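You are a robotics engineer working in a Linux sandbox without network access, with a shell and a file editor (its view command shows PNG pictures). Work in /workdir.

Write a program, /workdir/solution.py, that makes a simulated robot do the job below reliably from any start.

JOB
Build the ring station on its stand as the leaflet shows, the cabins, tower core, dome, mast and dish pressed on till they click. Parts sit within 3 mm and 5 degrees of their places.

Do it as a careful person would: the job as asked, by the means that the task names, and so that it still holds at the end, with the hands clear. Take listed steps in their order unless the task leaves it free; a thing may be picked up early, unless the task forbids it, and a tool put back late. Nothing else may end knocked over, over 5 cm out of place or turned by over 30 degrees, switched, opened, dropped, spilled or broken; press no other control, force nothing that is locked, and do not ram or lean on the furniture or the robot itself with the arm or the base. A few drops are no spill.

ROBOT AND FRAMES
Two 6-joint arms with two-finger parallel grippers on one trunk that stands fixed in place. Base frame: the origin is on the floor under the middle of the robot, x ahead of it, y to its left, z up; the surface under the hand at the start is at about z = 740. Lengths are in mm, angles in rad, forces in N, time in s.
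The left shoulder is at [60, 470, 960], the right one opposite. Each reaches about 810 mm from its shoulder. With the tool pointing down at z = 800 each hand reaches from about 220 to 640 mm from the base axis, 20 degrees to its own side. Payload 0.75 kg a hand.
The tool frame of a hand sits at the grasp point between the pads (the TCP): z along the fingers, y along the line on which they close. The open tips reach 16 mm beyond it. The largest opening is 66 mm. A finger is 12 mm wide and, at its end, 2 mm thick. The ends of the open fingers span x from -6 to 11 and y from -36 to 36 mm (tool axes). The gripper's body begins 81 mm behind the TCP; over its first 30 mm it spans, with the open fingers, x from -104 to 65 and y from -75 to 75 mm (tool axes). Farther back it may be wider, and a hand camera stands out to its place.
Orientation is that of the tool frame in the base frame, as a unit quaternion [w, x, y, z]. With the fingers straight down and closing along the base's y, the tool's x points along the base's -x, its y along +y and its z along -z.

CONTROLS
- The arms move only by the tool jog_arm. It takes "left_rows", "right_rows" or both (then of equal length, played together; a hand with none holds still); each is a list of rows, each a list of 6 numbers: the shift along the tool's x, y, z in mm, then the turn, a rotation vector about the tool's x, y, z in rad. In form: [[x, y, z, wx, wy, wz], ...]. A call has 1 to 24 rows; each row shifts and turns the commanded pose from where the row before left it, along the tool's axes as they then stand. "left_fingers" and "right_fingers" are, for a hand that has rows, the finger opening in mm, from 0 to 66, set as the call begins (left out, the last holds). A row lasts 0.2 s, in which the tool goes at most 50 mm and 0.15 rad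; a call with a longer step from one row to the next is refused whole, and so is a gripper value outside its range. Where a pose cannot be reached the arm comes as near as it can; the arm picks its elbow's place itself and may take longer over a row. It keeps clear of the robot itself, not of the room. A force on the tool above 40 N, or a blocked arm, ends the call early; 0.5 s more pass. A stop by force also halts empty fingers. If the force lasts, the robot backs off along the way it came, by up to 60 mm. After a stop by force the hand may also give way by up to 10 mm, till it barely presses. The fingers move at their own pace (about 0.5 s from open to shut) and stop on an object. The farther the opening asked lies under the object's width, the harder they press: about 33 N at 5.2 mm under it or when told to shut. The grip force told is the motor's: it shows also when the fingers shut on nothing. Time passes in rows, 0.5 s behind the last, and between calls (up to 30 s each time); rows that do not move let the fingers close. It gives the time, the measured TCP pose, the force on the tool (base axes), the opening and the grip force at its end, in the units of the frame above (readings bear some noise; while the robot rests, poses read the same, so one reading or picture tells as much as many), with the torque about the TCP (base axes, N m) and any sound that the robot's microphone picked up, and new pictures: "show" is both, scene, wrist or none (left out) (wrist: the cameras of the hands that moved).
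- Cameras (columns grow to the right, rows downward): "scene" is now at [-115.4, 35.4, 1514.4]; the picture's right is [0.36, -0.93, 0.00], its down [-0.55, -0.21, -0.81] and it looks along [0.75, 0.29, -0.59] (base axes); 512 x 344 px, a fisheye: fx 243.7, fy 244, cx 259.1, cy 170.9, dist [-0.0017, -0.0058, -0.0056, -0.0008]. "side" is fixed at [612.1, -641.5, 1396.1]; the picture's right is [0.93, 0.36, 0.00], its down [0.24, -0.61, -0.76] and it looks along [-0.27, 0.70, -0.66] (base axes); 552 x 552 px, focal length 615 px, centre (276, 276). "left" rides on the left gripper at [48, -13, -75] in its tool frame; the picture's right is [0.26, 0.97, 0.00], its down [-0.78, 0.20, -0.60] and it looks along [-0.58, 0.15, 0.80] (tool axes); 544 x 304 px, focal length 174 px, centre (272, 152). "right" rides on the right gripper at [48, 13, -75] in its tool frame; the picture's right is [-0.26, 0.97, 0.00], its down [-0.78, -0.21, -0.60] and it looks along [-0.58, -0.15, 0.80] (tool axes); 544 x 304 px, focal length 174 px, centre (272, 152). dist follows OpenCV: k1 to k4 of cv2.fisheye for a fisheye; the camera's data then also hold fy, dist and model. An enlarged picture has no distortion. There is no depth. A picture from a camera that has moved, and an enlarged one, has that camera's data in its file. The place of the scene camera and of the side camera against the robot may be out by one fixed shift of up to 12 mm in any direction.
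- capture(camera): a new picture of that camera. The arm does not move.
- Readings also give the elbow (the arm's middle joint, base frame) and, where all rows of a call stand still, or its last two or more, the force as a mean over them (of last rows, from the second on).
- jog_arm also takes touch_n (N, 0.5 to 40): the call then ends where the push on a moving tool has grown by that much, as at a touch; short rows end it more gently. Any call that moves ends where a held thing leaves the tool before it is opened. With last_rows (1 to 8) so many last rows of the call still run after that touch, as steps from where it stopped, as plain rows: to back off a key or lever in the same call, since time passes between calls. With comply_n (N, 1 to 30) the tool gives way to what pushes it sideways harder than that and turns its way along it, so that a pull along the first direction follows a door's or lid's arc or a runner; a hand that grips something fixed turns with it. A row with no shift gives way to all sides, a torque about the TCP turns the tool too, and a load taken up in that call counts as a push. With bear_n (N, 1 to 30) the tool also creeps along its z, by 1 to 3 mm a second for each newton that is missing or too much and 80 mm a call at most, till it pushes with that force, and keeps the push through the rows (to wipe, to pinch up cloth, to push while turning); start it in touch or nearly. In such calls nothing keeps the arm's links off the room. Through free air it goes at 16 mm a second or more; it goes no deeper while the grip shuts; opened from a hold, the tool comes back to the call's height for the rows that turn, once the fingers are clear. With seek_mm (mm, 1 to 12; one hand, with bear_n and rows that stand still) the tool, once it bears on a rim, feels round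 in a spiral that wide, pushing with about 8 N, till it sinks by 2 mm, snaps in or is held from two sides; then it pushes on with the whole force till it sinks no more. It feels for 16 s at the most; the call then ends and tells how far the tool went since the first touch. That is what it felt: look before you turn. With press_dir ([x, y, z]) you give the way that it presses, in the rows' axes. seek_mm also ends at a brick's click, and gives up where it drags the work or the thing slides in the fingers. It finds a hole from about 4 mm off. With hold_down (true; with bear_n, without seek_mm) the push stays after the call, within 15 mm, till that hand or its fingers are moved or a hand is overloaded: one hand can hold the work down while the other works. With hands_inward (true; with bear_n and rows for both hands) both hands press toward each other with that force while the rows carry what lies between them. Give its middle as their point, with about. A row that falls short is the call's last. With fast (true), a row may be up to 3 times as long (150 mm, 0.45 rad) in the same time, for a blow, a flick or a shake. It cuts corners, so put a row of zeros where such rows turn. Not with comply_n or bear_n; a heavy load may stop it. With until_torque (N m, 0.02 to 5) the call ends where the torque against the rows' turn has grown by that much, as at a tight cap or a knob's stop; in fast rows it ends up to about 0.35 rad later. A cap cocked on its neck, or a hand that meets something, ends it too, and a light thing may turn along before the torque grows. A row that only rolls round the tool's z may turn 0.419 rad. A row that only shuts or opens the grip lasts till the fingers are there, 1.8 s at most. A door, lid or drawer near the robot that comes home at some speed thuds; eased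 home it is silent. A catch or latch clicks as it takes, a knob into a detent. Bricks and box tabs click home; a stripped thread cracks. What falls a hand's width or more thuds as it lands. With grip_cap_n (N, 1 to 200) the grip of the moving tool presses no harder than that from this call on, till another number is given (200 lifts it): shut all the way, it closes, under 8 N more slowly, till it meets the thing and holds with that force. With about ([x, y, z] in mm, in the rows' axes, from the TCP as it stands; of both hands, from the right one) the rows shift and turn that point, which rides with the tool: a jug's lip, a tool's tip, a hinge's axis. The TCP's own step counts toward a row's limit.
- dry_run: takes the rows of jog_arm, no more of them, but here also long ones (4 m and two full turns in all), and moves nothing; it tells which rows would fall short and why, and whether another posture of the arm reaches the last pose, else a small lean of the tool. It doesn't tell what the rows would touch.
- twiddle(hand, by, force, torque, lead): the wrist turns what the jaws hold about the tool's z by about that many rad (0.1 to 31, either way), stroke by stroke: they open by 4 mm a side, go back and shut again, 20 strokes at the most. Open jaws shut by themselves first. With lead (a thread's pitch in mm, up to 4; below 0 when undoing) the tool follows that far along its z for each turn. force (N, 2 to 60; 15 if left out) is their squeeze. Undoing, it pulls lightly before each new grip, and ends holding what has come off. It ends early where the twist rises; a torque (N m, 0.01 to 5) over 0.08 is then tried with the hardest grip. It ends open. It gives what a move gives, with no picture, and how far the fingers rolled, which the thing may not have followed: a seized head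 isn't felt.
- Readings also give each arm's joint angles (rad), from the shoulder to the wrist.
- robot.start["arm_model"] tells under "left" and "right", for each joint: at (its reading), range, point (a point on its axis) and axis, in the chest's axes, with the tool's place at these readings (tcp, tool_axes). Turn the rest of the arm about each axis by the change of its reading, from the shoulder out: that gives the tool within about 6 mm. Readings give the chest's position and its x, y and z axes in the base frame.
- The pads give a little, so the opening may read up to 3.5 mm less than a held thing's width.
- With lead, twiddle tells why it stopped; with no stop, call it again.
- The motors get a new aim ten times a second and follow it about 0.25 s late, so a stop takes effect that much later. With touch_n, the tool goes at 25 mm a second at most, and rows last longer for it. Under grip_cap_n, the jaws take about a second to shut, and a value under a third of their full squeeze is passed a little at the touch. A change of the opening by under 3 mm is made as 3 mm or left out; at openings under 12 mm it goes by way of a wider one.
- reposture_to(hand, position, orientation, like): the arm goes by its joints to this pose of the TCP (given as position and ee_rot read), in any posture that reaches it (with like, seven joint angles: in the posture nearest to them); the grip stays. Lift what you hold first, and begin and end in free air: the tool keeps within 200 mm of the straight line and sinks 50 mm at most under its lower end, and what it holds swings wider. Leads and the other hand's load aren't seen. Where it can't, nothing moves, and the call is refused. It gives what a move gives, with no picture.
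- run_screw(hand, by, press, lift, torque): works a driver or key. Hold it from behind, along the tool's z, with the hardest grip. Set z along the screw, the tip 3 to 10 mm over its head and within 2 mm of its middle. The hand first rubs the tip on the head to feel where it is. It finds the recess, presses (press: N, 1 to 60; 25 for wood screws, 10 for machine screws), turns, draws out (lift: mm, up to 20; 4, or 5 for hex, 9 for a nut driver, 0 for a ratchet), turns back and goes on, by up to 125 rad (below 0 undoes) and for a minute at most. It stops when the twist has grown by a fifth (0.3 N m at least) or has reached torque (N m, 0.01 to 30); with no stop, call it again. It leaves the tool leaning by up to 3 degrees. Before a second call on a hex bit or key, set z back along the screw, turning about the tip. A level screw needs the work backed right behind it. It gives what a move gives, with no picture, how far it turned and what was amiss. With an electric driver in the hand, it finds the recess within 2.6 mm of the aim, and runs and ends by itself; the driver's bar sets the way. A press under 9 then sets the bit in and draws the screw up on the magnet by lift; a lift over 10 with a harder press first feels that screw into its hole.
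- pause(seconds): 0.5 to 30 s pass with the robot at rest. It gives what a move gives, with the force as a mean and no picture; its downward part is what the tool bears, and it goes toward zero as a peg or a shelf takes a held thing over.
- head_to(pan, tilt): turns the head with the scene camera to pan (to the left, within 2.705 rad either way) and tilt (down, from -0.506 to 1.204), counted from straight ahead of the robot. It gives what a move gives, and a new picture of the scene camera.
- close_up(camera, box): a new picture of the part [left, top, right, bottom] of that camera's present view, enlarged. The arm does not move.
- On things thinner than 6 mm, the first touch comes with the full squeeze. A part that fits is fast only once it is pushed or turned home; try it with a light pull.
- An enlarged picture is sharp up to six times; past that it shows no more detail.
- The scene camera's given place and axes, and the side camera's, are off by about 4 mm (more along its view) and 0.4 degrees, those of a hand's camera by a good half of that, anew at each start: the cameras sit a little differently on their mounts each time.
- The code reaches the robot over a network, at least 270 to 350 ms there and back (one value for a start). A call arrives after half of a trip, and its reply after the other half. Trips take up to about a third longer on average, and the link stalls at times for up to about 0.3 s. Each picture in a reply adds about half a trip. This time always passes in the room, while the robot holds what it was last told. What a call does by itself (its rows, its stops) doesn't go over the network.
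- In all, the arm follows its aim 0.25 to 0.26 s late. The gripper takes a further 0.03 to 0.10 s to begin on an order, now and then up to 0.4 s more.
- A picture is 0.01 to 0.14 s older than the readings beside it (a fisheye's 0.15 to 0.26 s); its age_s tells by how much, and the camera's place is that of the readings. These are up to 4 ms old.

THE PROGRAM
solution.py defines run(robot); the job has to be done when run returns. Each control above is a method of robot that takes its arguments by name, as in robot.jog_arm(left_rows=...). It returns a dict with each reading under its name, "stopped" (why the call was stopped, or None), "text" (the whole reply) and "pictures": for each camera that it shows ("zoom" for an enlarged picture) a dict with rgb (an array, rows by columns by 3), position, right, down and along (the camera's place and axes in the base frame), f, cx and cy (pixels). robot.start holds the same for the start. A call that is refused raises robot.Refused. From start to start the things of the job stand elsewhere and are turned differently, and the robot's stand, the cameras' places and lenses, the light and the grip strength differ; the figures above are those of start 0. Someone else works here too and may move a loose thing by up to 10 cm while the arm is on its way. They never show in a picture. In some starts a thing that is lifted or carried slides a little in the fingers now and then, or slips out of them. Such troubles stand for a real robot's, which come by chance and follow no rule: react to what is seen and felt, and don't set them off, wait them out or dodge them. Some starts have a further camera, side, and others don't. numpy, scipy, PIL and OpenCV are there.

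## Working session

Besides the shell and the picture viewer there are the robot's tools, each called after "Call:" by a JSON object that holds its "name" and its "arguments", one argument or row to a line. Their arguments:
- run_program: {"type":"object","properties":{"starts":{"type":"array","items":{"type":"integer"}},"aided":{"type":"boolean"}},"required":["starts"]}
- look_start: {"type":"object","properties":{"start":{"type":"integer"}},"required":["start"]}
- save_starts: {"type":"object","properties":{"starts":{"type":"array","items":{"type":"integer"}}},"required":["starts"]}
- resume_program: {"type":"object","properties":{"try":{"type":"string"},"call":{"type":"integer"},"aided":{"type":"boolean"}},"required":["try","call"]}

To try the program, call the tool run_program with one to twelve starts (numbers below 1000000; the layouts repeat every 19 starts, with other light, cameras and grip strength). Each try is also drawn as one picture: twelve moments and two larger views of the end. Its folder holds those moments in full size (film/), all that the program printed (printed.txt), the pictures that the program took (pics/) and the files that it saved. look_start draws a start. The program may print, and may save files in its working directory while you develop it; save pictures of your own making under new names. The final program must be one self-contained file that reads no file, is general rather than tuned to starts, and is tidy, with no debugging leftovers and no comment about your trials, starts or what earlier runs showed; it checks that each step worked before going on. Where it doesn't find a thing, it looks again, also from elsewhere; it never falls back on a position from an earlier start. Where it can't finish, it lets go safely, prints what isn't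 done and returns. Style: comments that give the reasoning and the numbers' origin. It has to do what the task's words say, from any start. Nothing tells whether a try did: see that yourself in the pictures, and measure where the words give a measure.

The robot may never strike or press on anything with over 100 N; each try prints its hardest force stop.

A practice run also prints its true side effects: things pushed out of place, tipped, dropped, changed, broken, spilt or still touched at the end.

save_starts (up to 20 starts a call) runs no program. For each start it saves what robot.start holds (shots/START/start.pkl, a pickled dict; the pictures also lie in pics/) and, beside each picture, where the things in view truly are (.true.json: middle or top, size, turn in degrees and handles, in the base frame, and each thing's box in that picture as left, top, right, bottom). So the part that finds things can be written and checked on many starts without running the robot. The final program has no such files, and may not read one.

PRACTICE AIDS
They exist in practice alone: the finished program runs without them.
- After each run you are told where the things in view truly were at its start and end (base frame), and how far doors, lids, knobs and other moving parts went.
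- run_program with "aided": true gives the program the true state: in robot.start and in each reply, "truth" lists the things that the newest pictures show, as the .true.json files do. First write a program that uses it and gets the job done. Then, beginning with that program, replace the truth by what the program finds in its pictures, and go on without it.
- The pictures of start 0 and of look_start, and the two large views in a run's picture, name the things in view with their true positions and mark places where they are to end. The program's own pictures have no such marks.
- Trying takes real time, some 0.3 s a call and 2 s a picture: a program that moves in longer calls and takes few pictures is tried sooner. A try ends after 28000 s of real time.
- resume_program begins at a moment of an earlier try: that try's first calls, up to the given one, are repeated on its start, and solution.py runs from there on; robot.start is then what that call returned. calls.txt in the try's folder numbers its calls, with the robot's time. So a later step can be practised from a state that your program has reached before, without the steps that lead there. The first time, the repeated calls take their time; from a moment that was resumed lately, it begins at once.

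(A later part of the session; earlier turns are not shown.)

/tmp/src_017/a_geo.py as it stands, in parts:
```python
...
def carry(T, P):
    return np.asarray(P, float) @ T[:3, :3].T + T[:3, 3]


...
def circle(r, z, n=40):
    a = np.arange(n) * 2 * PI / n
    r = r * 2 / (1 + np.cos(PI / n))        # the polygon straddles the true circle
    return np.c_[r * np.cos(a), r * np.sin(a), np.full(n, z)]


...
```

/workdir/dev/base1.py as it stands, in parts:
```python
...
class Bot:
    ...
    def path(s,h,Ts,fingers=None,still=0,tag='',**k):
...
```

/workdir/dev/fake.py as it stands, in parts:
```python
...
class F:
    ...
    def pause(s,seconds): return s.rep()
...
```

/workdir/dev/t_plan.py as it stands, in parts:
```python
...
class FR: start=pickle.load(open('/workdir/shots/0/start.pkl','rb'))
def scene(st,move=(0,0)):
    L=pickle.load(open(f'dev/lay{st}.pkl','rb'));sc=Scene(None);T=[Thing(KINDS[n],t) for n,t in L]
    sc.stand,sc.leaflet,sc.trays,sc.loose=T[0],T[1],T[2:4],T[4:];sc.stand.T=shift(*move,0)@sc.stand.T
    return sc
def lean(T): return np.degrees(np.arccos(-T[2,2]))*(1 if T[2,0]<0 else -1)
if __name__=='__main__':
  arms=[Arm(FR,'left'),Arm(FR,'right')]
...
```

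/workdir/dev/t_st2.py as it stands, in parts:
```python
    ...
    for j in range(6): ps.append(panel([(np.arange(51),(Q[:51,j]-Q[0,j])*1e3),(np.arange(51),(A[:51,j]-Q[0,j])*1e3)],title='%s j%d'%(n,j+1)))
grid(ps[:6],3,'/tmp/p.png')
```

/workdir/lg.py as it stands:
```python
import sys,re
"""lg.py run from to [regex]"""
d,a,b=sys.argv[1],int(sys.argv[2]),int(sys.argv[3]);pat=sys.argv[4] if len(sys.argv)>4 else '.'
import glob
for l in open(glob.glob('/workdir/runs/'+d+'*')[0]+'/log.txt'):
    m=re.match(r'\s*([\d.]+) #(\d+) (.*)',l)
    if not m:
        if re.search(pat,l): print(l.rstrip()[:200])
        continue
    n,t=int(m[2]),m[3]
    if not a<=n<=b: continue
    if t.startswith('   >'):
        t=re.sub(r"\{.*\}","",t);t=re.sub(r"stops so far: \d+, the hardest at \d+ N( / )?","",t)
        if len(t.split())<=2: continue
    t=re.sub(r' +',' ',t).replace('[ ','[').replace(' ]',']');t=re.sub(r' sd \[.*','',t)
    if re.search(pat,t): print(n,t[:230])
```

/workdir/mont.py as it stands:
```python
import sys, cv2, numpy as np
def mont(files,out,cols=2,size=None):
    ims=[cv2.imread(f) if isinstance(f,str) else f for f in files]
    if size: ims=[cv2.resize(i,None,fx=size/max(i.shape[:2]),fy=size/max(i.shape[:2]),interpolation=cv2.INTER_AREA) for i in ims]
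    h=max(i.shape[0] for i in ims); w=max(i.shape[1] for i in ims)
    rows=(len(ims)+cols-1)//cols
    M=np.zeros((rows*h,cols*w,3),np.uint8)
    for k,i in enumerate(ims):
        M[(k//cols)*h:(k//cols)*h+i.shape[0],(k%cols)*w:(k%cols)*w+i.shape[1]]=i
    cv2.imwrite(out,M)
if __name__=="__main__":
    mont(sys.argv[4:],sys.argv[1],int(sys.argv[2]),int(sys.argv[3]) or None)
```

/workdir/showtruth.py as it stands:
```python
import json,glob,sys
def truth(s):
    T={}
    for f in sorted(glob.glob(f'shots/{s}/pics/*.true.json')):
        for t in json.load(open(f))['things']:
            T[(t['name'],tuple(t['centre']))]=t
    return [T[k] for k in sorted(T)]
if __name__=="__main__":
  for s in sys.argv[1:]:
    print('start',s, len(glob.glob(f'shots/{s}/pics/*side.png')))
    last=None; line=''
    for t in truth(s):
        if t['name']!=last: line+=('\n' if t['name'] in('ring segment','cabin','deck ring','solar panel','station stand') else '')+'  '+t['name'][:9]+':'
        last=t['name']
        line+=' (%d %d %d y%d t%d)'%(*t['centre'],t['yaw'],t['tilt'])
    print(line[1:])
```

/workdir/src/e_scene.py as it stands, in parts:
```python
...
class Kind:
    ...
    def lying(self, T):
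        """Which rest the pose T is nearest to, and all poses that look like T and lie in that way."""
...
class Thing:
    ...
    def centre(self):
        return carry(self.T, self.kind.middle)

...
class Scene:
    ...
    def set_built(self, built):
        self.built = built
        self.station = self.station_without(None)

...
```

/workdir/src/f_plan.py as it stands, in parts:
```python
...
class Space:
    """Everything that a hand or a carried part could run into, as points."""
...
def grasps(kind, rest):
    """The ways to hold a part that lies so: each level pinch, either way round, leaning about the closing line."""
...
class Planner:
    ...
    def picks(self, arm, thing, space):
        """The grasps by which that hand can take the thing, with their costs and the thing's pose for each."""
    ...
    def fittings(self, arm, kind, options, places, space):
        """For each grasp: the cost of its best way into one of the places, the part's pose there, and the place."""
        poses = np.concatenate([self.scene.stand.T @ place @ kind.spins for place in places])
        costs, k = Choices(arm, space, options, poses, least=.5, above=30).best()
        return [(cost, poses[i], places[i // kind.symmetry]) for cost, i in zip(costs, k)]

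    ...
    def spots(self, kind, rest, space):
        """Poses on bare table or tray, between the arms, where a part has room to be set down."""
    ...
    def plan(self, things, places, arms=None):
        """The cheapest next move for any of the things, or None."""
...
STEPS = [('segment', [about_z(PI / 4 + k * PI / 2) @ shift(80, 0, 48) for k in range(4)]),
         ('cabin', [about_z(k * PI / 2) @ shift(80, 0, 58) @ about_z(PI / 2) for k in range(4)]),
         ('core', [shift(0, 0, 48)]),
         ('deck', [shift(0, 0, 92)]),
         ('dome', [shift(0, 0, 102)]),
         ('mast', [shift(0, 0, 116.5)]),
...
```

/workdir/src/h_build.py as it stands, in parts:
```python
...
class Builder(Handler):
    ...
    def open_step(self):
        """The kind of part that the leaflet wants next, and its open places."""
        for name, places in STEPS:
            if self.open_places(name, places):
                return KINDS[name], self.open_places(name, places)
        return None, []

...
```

View /tmp/m.png

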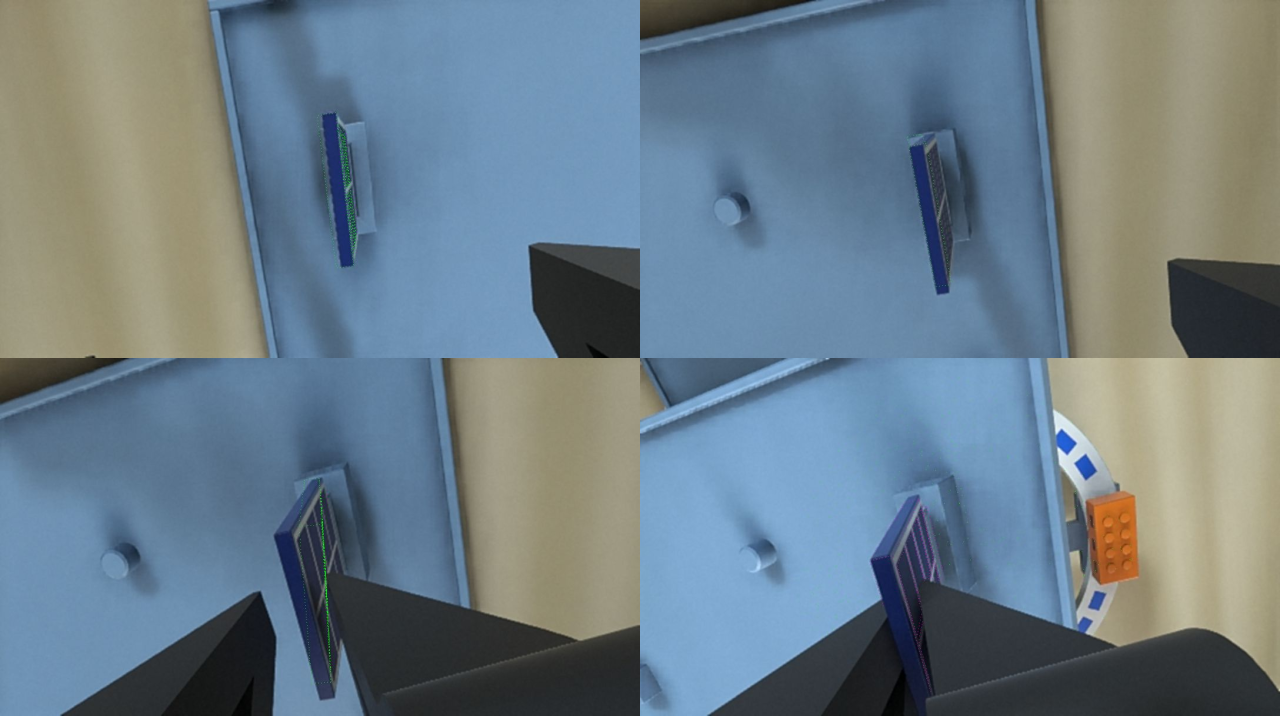

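View /tmp/m2.png

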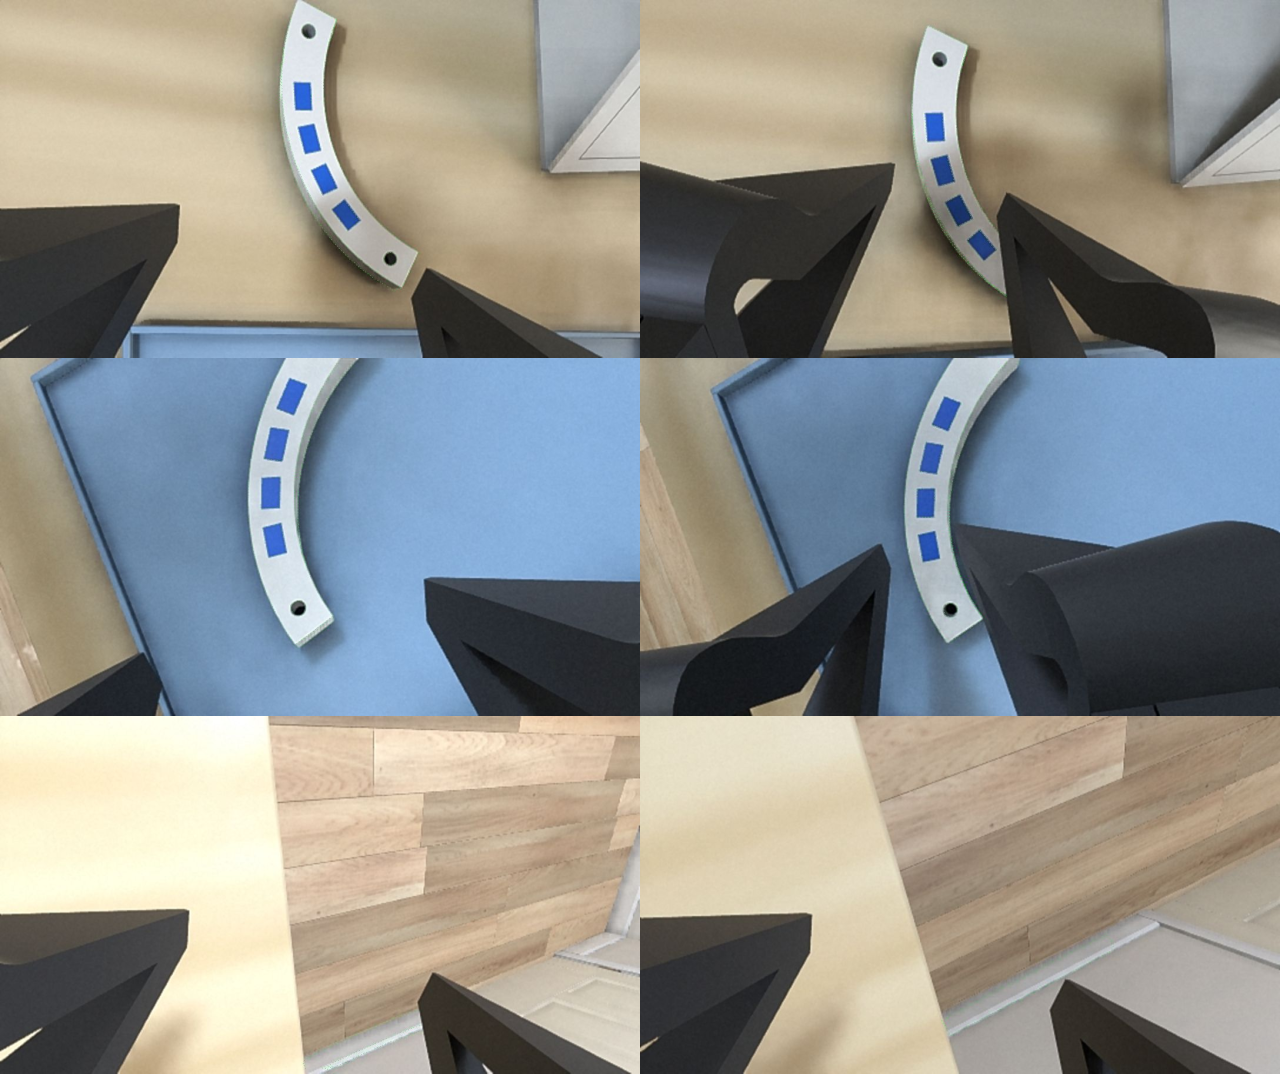

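View /workdir/runs/022_start5/film.png

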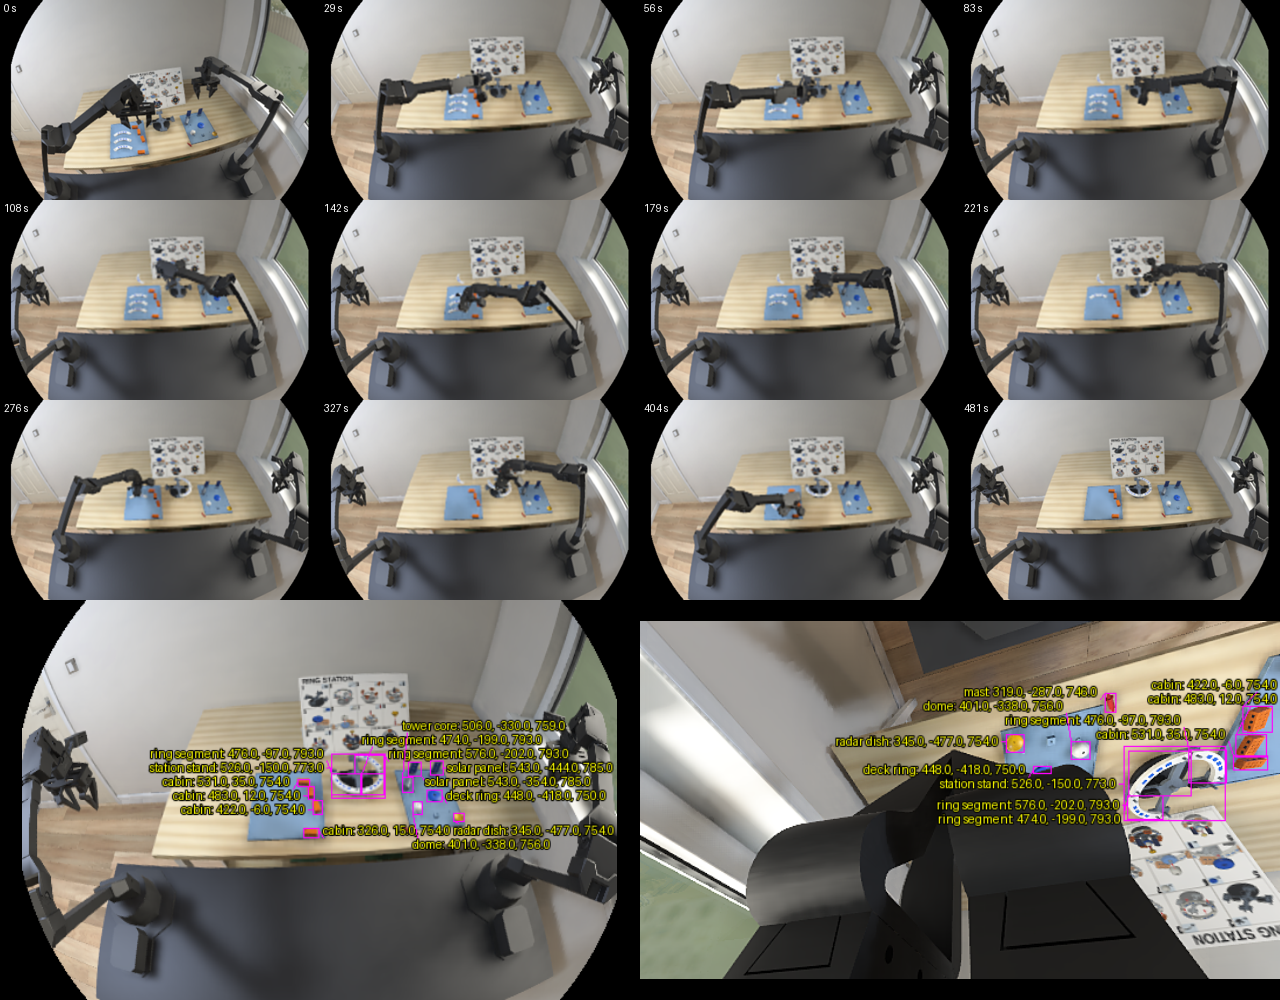

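```bash
cd /workdir; sed -n 264,270p runs/022_start5/calls.txt; ls runs/022_start5; cat > solution.py <<'E'
import sys; sys.path[:0]=['/workdir/src','/workdir/dev']
import devrun,pickle
from h_build import *
def run(robot):
    print(robot.start['text'])
    robot.capture(camera='scene');robot.capture(camera='right');r=robot.capture(camera='left')
    r=robot.pause(seconds=2);print(r['text'])
    robot.capture(camera='scene');robot.capture(camera='right')
E
```

```text
264 430.0 s reposture_to
265 431.0 s reposture_to
266 432.4 s jog_arm
267 435.0 s jog_arm
268 437.8 s jog_arm
269 443.4 s jog_arm
270 444.5 s reposture_to
calls.txt
ck108.pkl
ck156.pkl
ck181.pkl
ck222.pkl
ck250.pkl
ck276.pkl
ck279.pkl
ck289.pkl
ck292.pkl
ck67.pkl
dbg
film
film.png
log.txt
pics
printed.txt
solution.py
```

Call:
{"name": "resume_program", "arguments": {
  "try": "022_start5",
  "call": 268,
  "aided": true
}}

```text
start 5: the program ran to its end; ended at 443 s after 6 calls; force stops 0; side effects: st arc0 on the floor; picture: runs/023_start5/film.png
truly, at the start (base frame, mm): station stand middle [526.0, -150.0, 773.0], turned 89.0 degrees; ring segment middle [662.0, 128.0, 745.0], turned 22.0 degrees; cabin middle [530.0, 35.0, 754.0], turned -6.0 degrees; ring segment middle [492.0, 126.0, 750.0], turned -90.0 degrees; cabin middle [482.0, 12.0, 754.0], turned -90.0 degrees; ring segment middle [434.0, 126.0, 750.0], turned -90.0 degrees; cabin middle [421.0, -6.0, 754.0], turned -78.0 degrees; ring segment middle [376.0, 126.0, 750.0], turned -90.0 degrees; cabin middle [326.0, 15.0, 754.0], turned 175.0 degrees; deck ring middle [448.0, -418.0, 750.0], turned -137.0 degrees; solar panel middle [543.0, -354.0, 785.0], turned -90.0 degrees; solar panel middle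 [543.0, -444.0, 785.0], turned -90.0 degrees; tower core middle [506.0, -330.0, 759.0], turned -30.0 degrees; dome middle [401.0, -338.0, 756.0], turned -17.0 degrees; mast middle [319.0, -287.0, 746.0], turned 96.0 degrees; radar dish middle [345.0, -477.0, 754.0], turned -149.0 degrees
truly, at the end (base frame, mm): station stand middle [526.0, -150.0, 773.0], turned 88.0 degrees; ring segment middle [293.0, 422.0, 5.0], turned 34.0 degrees; cabin middle [531.0, 35.0, 754.0], turned -6.0 degrees; ring segment middle [476.0, -97.0, 793.0], turned 43.0 degrees; cabin middle [483.0, 12.0, 754.0], turned -90.0 degrees; ring segment middle [576.0, -202.0, 793.0], turned -137.0 degrees; cabin middle [422.0, -6.0, 754.0], turned -78.0 degrees; ring segment middle [474.0, -199.0, 793.0], turned 133.0 degrees; cabin middle [326.0, 15.0, 754.0], turned 176.0 degrees; deck ring middle [448.0, -418.0, 750.0], turned -137.0 degrees; solar panel middle [543.0, -354.0, 785.0], turned -90.0 degrees; solar panel middle [543.0, -444.0, 785.0], turned -90.0 degrees; tower core middle [506.0, -330.0, 759.0], turned -30.0 degrees; dome middle [401.0, -338.0, 756.0], turned -17.0 degrees; mast middle [319.0, -287.0, 746.0], turned 96.0 degrees; radar dish middle [345.0, -477.0, 754.0], turned -149.0 degrees
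time_s: 437.8
left_position: [191.1, 512.1, 1099.8]
left_ee_rot: [-0.017, -0.051, 0.998, -0.027]
left_wrist_force: [1.8, 0.9, 0.8]
left_wrist_torque: [0.01, 0.0, 0.02]
left_opening: 23.5
left_gripper_force: 0.0
left_joint angles: [-0.37, -0.689, 0.0, 2.025, 0.042, 1.855, -0.258]
left_elbow: [-75.0, 418.0, 1229.1]
right_position: [379.7, 87.2, 974.5]
right_ee_rot: [-0.173, 0.679, 0.67, 0.245]
right_wrist_force: [-4.1, -6.0, -1.5]
right_wrist_torque: [0.1, -0.15, -0.04]
right_opening: 0.0
right_gripper_force: 25.3
right_joint angles: [0.977, 0.689, 0.0, 0.932, 0.283, 0.972, 2.466]
right_elbow: [192.1, -274.0, 1154.0]
right joints allow a turn about the tool's z of: [0.524, -5.411]
chest position: [0.0, -0.0, 960.1]
chest axes: [[1.0, 0.0, 0.0], [0.0, 1.0, 0.0], [0.0, 0.0, 1.0]]
head pan, tilt: [-0.052, 0.902]
heard: thud
stopped in row 7 (right hand): the held thing left the tool; the commanded pose is now the measured one
time_s: 442.0
left_position: [191.0, 512.1, 1099.8]
left_ee_rot: [-0.017, -0.051, 0.998, -0.027]
left_wrist_force: [1.1, -0.4, 0.3]
left_mean force: [1.0, -0.13, 0.48]
left_wrist_torque: [-0.01, -0.04, 0.02]
left_opening: 23.5
left_gripper_force: 0.1
left_joint angles: [-0.37, -0.689, 0.0, 2.025, 0.042, 1.855, -0.258]
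left_elbow: [-75.0, 418.0, 1229.1]
right_position: [379.6, 87.2, 974.4]
right_ee_rot: [-0.173, 0.679, 0.67, 0.245]
right_wrist_force: [1.0, 1.8, 1.1]
right_mean force: [0.68, 1.53, 0.37]
right_wrist_torque: [-0.06, -0.05, -0.01]
right_opening: 0.0
right_gripper_force: 25.2
right_joint angles: [0.977, 0.689, 0.0, 0.932, 0.284, 0.972, 2.466]
right_elbow: [192.1, -274.0, 1154.0]
chest position: [0.0, -0.0, 960.1]
chest axes: [[1.0, 0.0, 0.0], [0.0, 1.0, 0.0], [0.0, 0.0, 1.0]]
head pan, tilt: [-0.052, 0.902]
```

```bash
cd /workdir; python3 lg.py 022_start6 658 800 'inspect|pick|second|at grasp|gripped|TROUBLE|set down|held' | cut -c1-130; python3 lg.py 022_start6 876 900 | cut -c1-150; python3 lg.py 022_start9 188 210 | cut -c1-150; D=runs/022_start6/dbg; ls $D | grep -E '^0(6[6-9]|7[0-7]).*(second|inspect).jpg'
```

```text
662 inspect mast match 0.91 rim 0.94 [-3.36 -1.36 2.55] tilt 95.3
662 pick right mast cost 9.8 lean 15 width 9.6 [574.29 -178.97 743.41] relay
666 second match 0.90 n 417 [0.18 -0.06 0.22]
672 at grasp [0.45 -0.19 -0.24 -0.08 -0.07 -0.02]
673 gripped 8.6
677 held match 0.86 n 356 [-0.33 -0.02 -0.88 -0.14 -0.38 0.06]
681 set down mast [-0.46 0.74 -1.05 0.07 0.15 0.26]
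687 inspect mast match 0.89 rim 0.91 [0.81 0.51 1.71] tilt 95.3
687 pick right mast cost 4.0 lean 34 width 9.6 [490.78 -331.09 750.62] 
691 second match 0.90 n 379 [-0.44 -0.26 -0.07]
697 at grasp [-9.18 -5.56 -16.13 -0.62 2.51 0.49]
698 gripped 0.0
700 TROUBLE the mast was not caught
713 inspect mast match 0.89 rim 0.93 [-7.85 0.9 4.78] tilt 95.6
717 inspect mast match 0.89 rim 0.91 [0.54 -0.04 0.36] tilt 95.7
717 pick right mast cost 4.1 lean 35 width 9.6 [494.47 -329.99 750.91] 
721 second match 0.89 n 381 [-0.49 0.06 0.05]
727 at grasp [-8.91 -3.57 -16.05 -0.57 2.33 0.75]
728 gripped 0.0
730 TROUBLE the mast was not caught
743 inspect mast match 0.88 rim 0.94 [-8.01 0.7 4.58] tilt 96.2
743 pick right mast cost 3.9 lean 28 width 9.6 [497.93 -328.38 749.67] 
746 second match 0.87 n 390 [0.14 0.25 0.1]
752 at grasp [-4.25 -0.15 -5.8 -0.33 1.43 1.27]
753 gripped 0.0
755 TROUBLE the mast was not caught
768 inspect mast match 0.85 rim 0.96 [3.72 -1.53 0.07] tilt 96.7
768 pick right mast cost 6.5 lean 8 width 9.6 [502.24 -328.88 748.67] 
771 second match 0.85 n 391 [-0.04 0.24 -0.12]
777 at grasp [0.31 0.24 2.24 0.38 -0.27 -0.11]
778 gripped 8.6
782 held match 0.82 n 303 [0.38 -0.08 0.21 0.14 1.12 0.04]
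789 held match 0.78 n 228 [0.21 0.1 -0.1 -0.12 0.55 -0.05]
876 station match 0.78 n 223 [-0.24 -0.15 -0.1 0.01 0.07 0.01]
876 placed panel match 0.69 n 380 [1.44 -0.1 -0.33 1.79 1.87 -0.23]
876 == checkpoint panel 14 cpu 118
881 inspect panel match 0.97 rim 0.85 [14.12 13. 8.84] tilt 18.8
884 inspect panel match 0.52 rim 0.52 [2.73 15.5 -2.18] tilt 37.5
888 inspect panel match 0.88 rim 0.62 [31.91 -19.32 -8.18] tilt 22.1
888 == checkpoint panel 14 cpu 129
891 inspect panel match 0.26 rim 0.17 [-5.45 -13.23 -0.49] tilt 35.9
891 TROUBLE the panel is not where it was
893 end cpu 133 mem 211
191 inspect segment match 0.91 rim 0.91 [6.46 0.37 0.49] tilt 0.4
191 pick left segment cost 6.7 lean 14 width 17 [335.67 347.67 743.] relay
195 second match 0.93 n 414 [0.38 -0.11 -0.05]
199 at grasp [-0.31 0.39 -0.14 -0.01 -0.06 -0.09]
200 gripped 16.5
204 held match 0.82 n 307 [1.56 -0.74 -10.15 0.47 -19.76 0.53]
204 TROUBLE there is nowhere to put the segment
209 TROUBLE there is nowhere to put the segment
0662_inspect.jpg
0666_second.jpg
0687_inspect.jpg
0691_second.jpg
0713_inspect.jpg
0717_inspect.jpg
0721_second.jpg
0743_inspect.jpg
0746_second.jpg
0768_inspect.jpg
0771_second.jpg
```

```bash
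cd /workdir/dev; cat > t_none.py <<'E'
from dv import *
import devrun
from h_build import *
from t_plan import lean
def load(p):
    b=pickle.load(open(p,'rb'));b.scene.set_built(b.scene.built);return b
def plot(sc,path,extra=()):
    I=np.full((900,1300,3),255,np.uint8)
    def px(P): return np.c_[(450-P[:,1])*1.3,(800-P[:,0])*1.3].astype(int)
    sp=Space(sc);P=sp.P[np.argsort(sp.P[:,2])]
    for (u,v),z in zip(px(P),P[:,2]):
        k=min(1,(z-740)/90);cv2.circle(I,(int(u),int(v)),1,(int(255*(1-k)),120,int(255*k)),-1)
    for t in sc.loose: cv2.putText(I,t.kind.name,tuple(map(int,px(t.centre[None])[0])),0,.5,(0,0,0))
    for P in extra:
        for u,v in px(P): cv2.circle(I,(int(u),int(v)),2,(0,160,0),-1)
    cv2.imwrite(path,I[100:760,100:1300])
if __name__=='__main__':
    b=load(sys.argv[1]);sc=b.scene;kind,places=b.open_step();P=b.planner
    print([(t.kind.name,t.centre.round(),round(t.merit,2)) for t in sc.loose])
    for t in sc.loose:
        if t.kind is kind:
            sp=Space(sc,t);print('rest',kind.lying(t.T)[0],t.T[:3,2])
            for a in b.arms:
                pk=P.picks(a,t,sp);print(a.name,len(pk),[(round(c,1),int(lean(s@g.G))) for c,g,s in pk[:12]])
                if pk: print('  fit',[round(f[0],1) for f in P.fittings(a,kind,[p[1] for p in pk],places,sp)][:12])
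    plot(sc,'/tmp/p.png')
E
python3 t_none.py ../runs/022_start4/ck442.pkl
```

```text
Traceback (most recent call last):
  File "/workdir/dev/t_none.py", line 18, in <module>
    b=load(sys.argv[1]);sc=b.scene;kind,places=b.open_step();P=b.planner
  File "/workdir/dev/t_none.py", line 6, in load
    b=pickle.load(open(p,'rb'));b.scene.set_built(b.scene.built);return b
                  ~~~~^^^^^^^^
FileNotFoundError: [Errno 2] No such file or directory: '../runs/022_start4/ck442.pkl'
```

View /tmp/p.png

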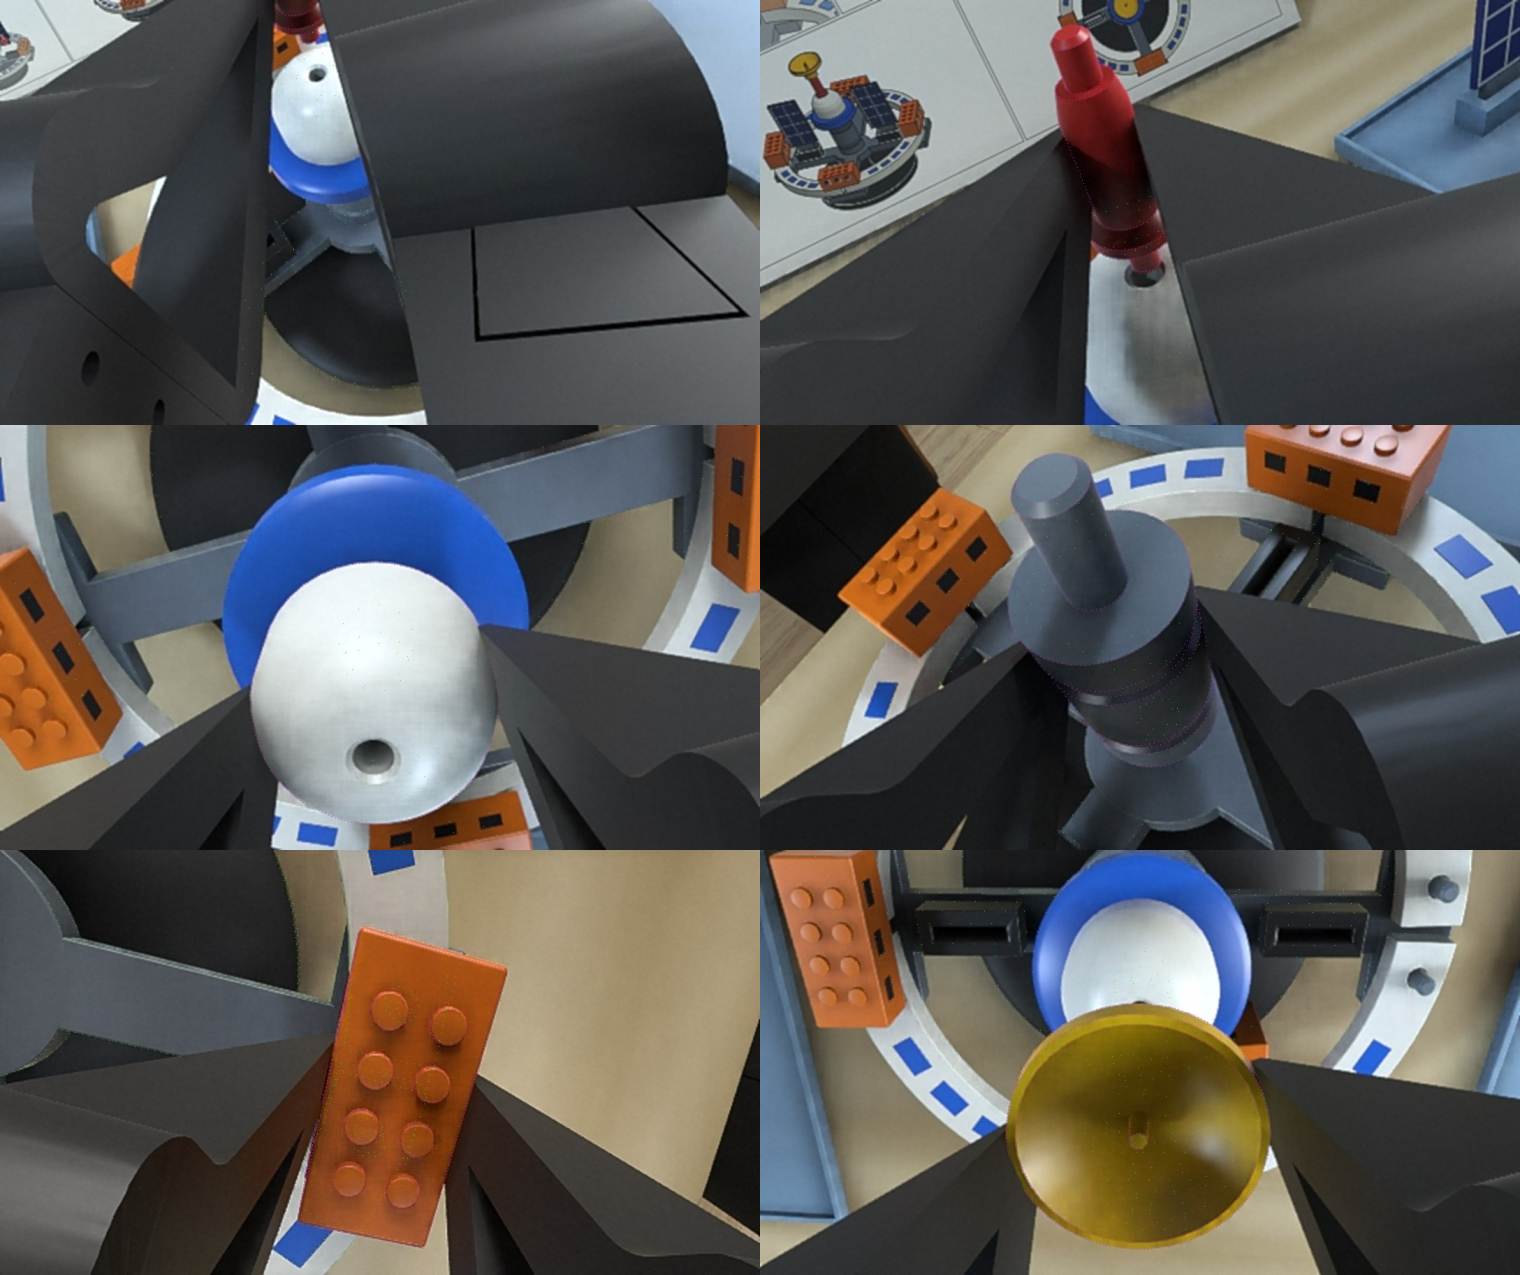

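```bash
cd /workdir; ls runs/022_start4 runs/022_start8; ls runs/022_start8/dbg | wc -l; du -sh runs/022*; cat runs/022_start8/printed.txt | tail -3
```

```text
runs/022_start4:
calls.txt
ck104.pkl
ck140.pkl
ck166.pkl
ck208.pkl
ck235.pkl
ck278.pkl
ck316.pkl
ck354.pkl
ck404.pkl
ck442.pkl
ck450.pkl
ck456.pkl
ck462.pkl
ck66.pkl
dbg
film
film.png
log.txt
pics
printed.txt
solution.py

runs/022_start8:
calls.txt
ck107.pkl
ck150.pkl
ck191.pkl
ck220.pkl
ck266.pkl
ck308.pkl
ck345.pkl
ck365.pkl
ck405.pkl
ck432.pkl
ck474.pkl
ck514.pkl
ck553.pkl
ck589.pkl
ck627.pkl
ck66.pkl
ck663.pkl
ck709.pkl
dbg
film
film.png
log.txt
pics
printed.txt
solution.py
192
185M	runs/022_start2
102M	runs/022_start4
61M	runs/022_start5
205M	runs/022_start6
167M	runs/022_start8
41M	runs/022_start9
```

```bash
cd /workdir/dev; rm /tmp/p.png; python3 t_none.py /workdir/runs/022_start4/ck442.pkl
```

```text
[('deck', array([ 415., -431.,  750.]), np.float64(0.89)), ('dish', array([ 314., -476.,  754.]), np.float64(0.69)), ('mast', array([ 360., -373.,  755.]), np.float64(0.7)), ('dome', array([ 361., -334.,  757.]), np.float64(0.8)), ('panel', array([ 491., -435.,  783.]), np.float64(0.67)), ('panel', array([ 491., -343.,  784.]), np.float64(0.59)), ('core', array([454., 561., 751.]), np.float64(0.66))]
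rest 0 [-1.    0.06 -0.07]
left 40 [(np.float64(0.4), -3), (np.float64(0.4), -10), (np.float64(0.4), 3), (np.float64(0.5), -3), (np.float64(0.5), -17), (np.float64(0.7), -24), (np.float64(0.7), -10), (np.float64(1.0), -31), (np.float64(1.0), 10), (np.float64(1.1), 3), (np.float64(1.3), -38), (np.float64(1.4), -3)]
  fit [np.float64(inf), np.float64(inf), np.float64(inf), np.float64(inf), np.float64(inf), np.float64(inf), np.float64(inf), np.float64(inf), np.float64(inf), np.float64(inf), np.float64(inf), np.float64(inf)]
right 0 []
```

View /tmp/p.png

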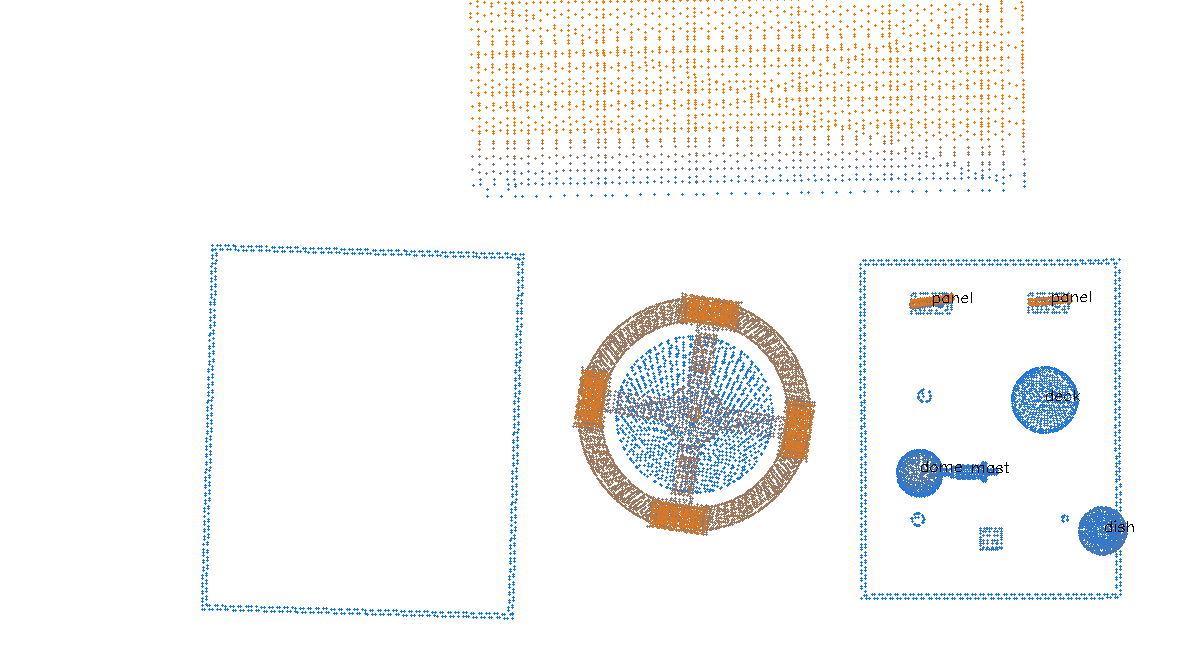

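```bash
cd /workdir/dev; cat > t_none2.py <<'E'
from t_none import *
from t_plan import scene,FR
arms=[Arm(FR,'left'),Arm(FR,'right')]
for st in map(int,sys.argv[1:]):
    sc=scene(st);P=Planner(sc,arms)
    for name,places in STEPS:
        places=list(places);n=0
        while places and n<12:
            n+=1
            things=[t for t in sc.loose if t.kind.name==name]
            p=P.plan(things,places)
            if p is None:
                pickle.dump((sc,name,places),open(f'/tmp/none_{st}_{name}.pkl','wb'));plot(sc,f'/tmp/none_{st}_{name}.png')
                t=things[0];sp=Space(sc,t);print(st,name,t.centre.round(),'places',[carry(sc.stand.T,x[:3,3]).round() for x in places])
                for a in arms:
                    pk=P.picks(a,t,sp);print(' ',a.name,len(pk),[(round(float(c),1),int(lean(s@g.G))) for c,g,s in pk[:8]])
                    opts=grasps(t.kind,0);print('   fit',sorted([(round(float(f[0]+g.cost),1),int(lean(f[1]@g.G))) for f,g in zip(P.fittings(a,t.kind,opts,places,sp),opts)])[:5])
                print('  spots',len(P.spots(t.kind,0,sp))//24)
                sc.loose.remove(t);sc.set_built(sc.built+[Thing(t.kind,places[0])]);places=places[1:];continue
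            if p.place is None: p.thing.T=p.target
            else:
                sc.loose.remove(p.thing);sc.set_built(sc.built+[Thing(p.thing.kind,p.place)]);places=[x for x in places if x is not p.place]
E
(python3 t_none2.py 1 3 > /tmp/a.txt & python3 t_none2.py 7 > /tmp/b.txt; wait); cat /tmp/a.txt /tmp/b.txt; cd ..; python3 mont.py /tmp/m.png 2 800 /tmp/none_*.png; ls /tmp/none_*png
```

```text
1 segment [622. 230. 743.] places [array([478., -80., 788.])]
  left 44 [(2.2, -14), (2.2, -21), (2.5, -14), (2.5, 14), (2.6, -21), (2.7, -7), (2.7, 21), (2.7, -28)]
   fit [(inf, -42), (inf, -42), (inf, -42), (inf, -42), (inf, -42)]
  right 0 []
   fit [(0.5, -14), (0.7, -7), (0.8, -21), (0.8, -7), (0.9, -14)]
  spots 79
1 mast [ 354. -182.  746.] places [array([433., -14., 856.])]
  left 0 []
   fit [(2.3, -46), (2.4, -54), (2.6, -61), (3.0, -68), (3.1, -46)]
  right 0 []
   fit [(2.3, -46), (2.4, -54), (2.7, -61), (3.0, -68), (3.1, -46)]
  spots 100
3 segment [307. 313. 750.] places [array([412., -83., 788.])]
  left 73 [(0.4, -7), (0.5, -14), (0.7, -7), (0.8, 0), (0.9, -21), (0.9, -20), (0.9, -14), (1.0, 0)]
   fit [(inf, -42), (inf, -42), (inf, -42), (inf, -42), (inf, -42)]
  right 0 []
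   fit [(0.4, -7), (0.5, -14), (0.5, -7), (0.5, -7), (0.5, 0)]
  spots 74
7 mast [ 620. -183.  751.] places [array([497., -64., 856.])]
  left 0 []
   fit [(2.2, -47), (2.4, -54), (2.7, -61), (2.9, -47), (3.1, -68)]
  right 0 []
   fit [(2.3, -47), (2.4, -54), (2.6, -61), (3.0, -68), (3.1, -54)]
  spots 91
7 panel [ 596. -246.  783.] places [array([544., -71., 788.])]
  left 0 []
   fit [(inf, -63), (inf, -63), (inf, -63), (inf, -63), (inf, -63)]
  right 194 [(0.7, -22), (0.7, -22), (0.8, -15), (0.8, -15), (0.8, -29), (0.8, -29), (1.1, -8), (1.1, -8)]
   fit [(3.2, -49), (3.2, -49), (3.9, -56), (3.9, -56), (4.8, -56)]
  spots 91
/tmp/none_1_mast.png
/tmp/none_1_segment.png
/tmp/none_3_segment.png
/tmp/none_7_mast.png
/tmp/none_7_panel.png
```

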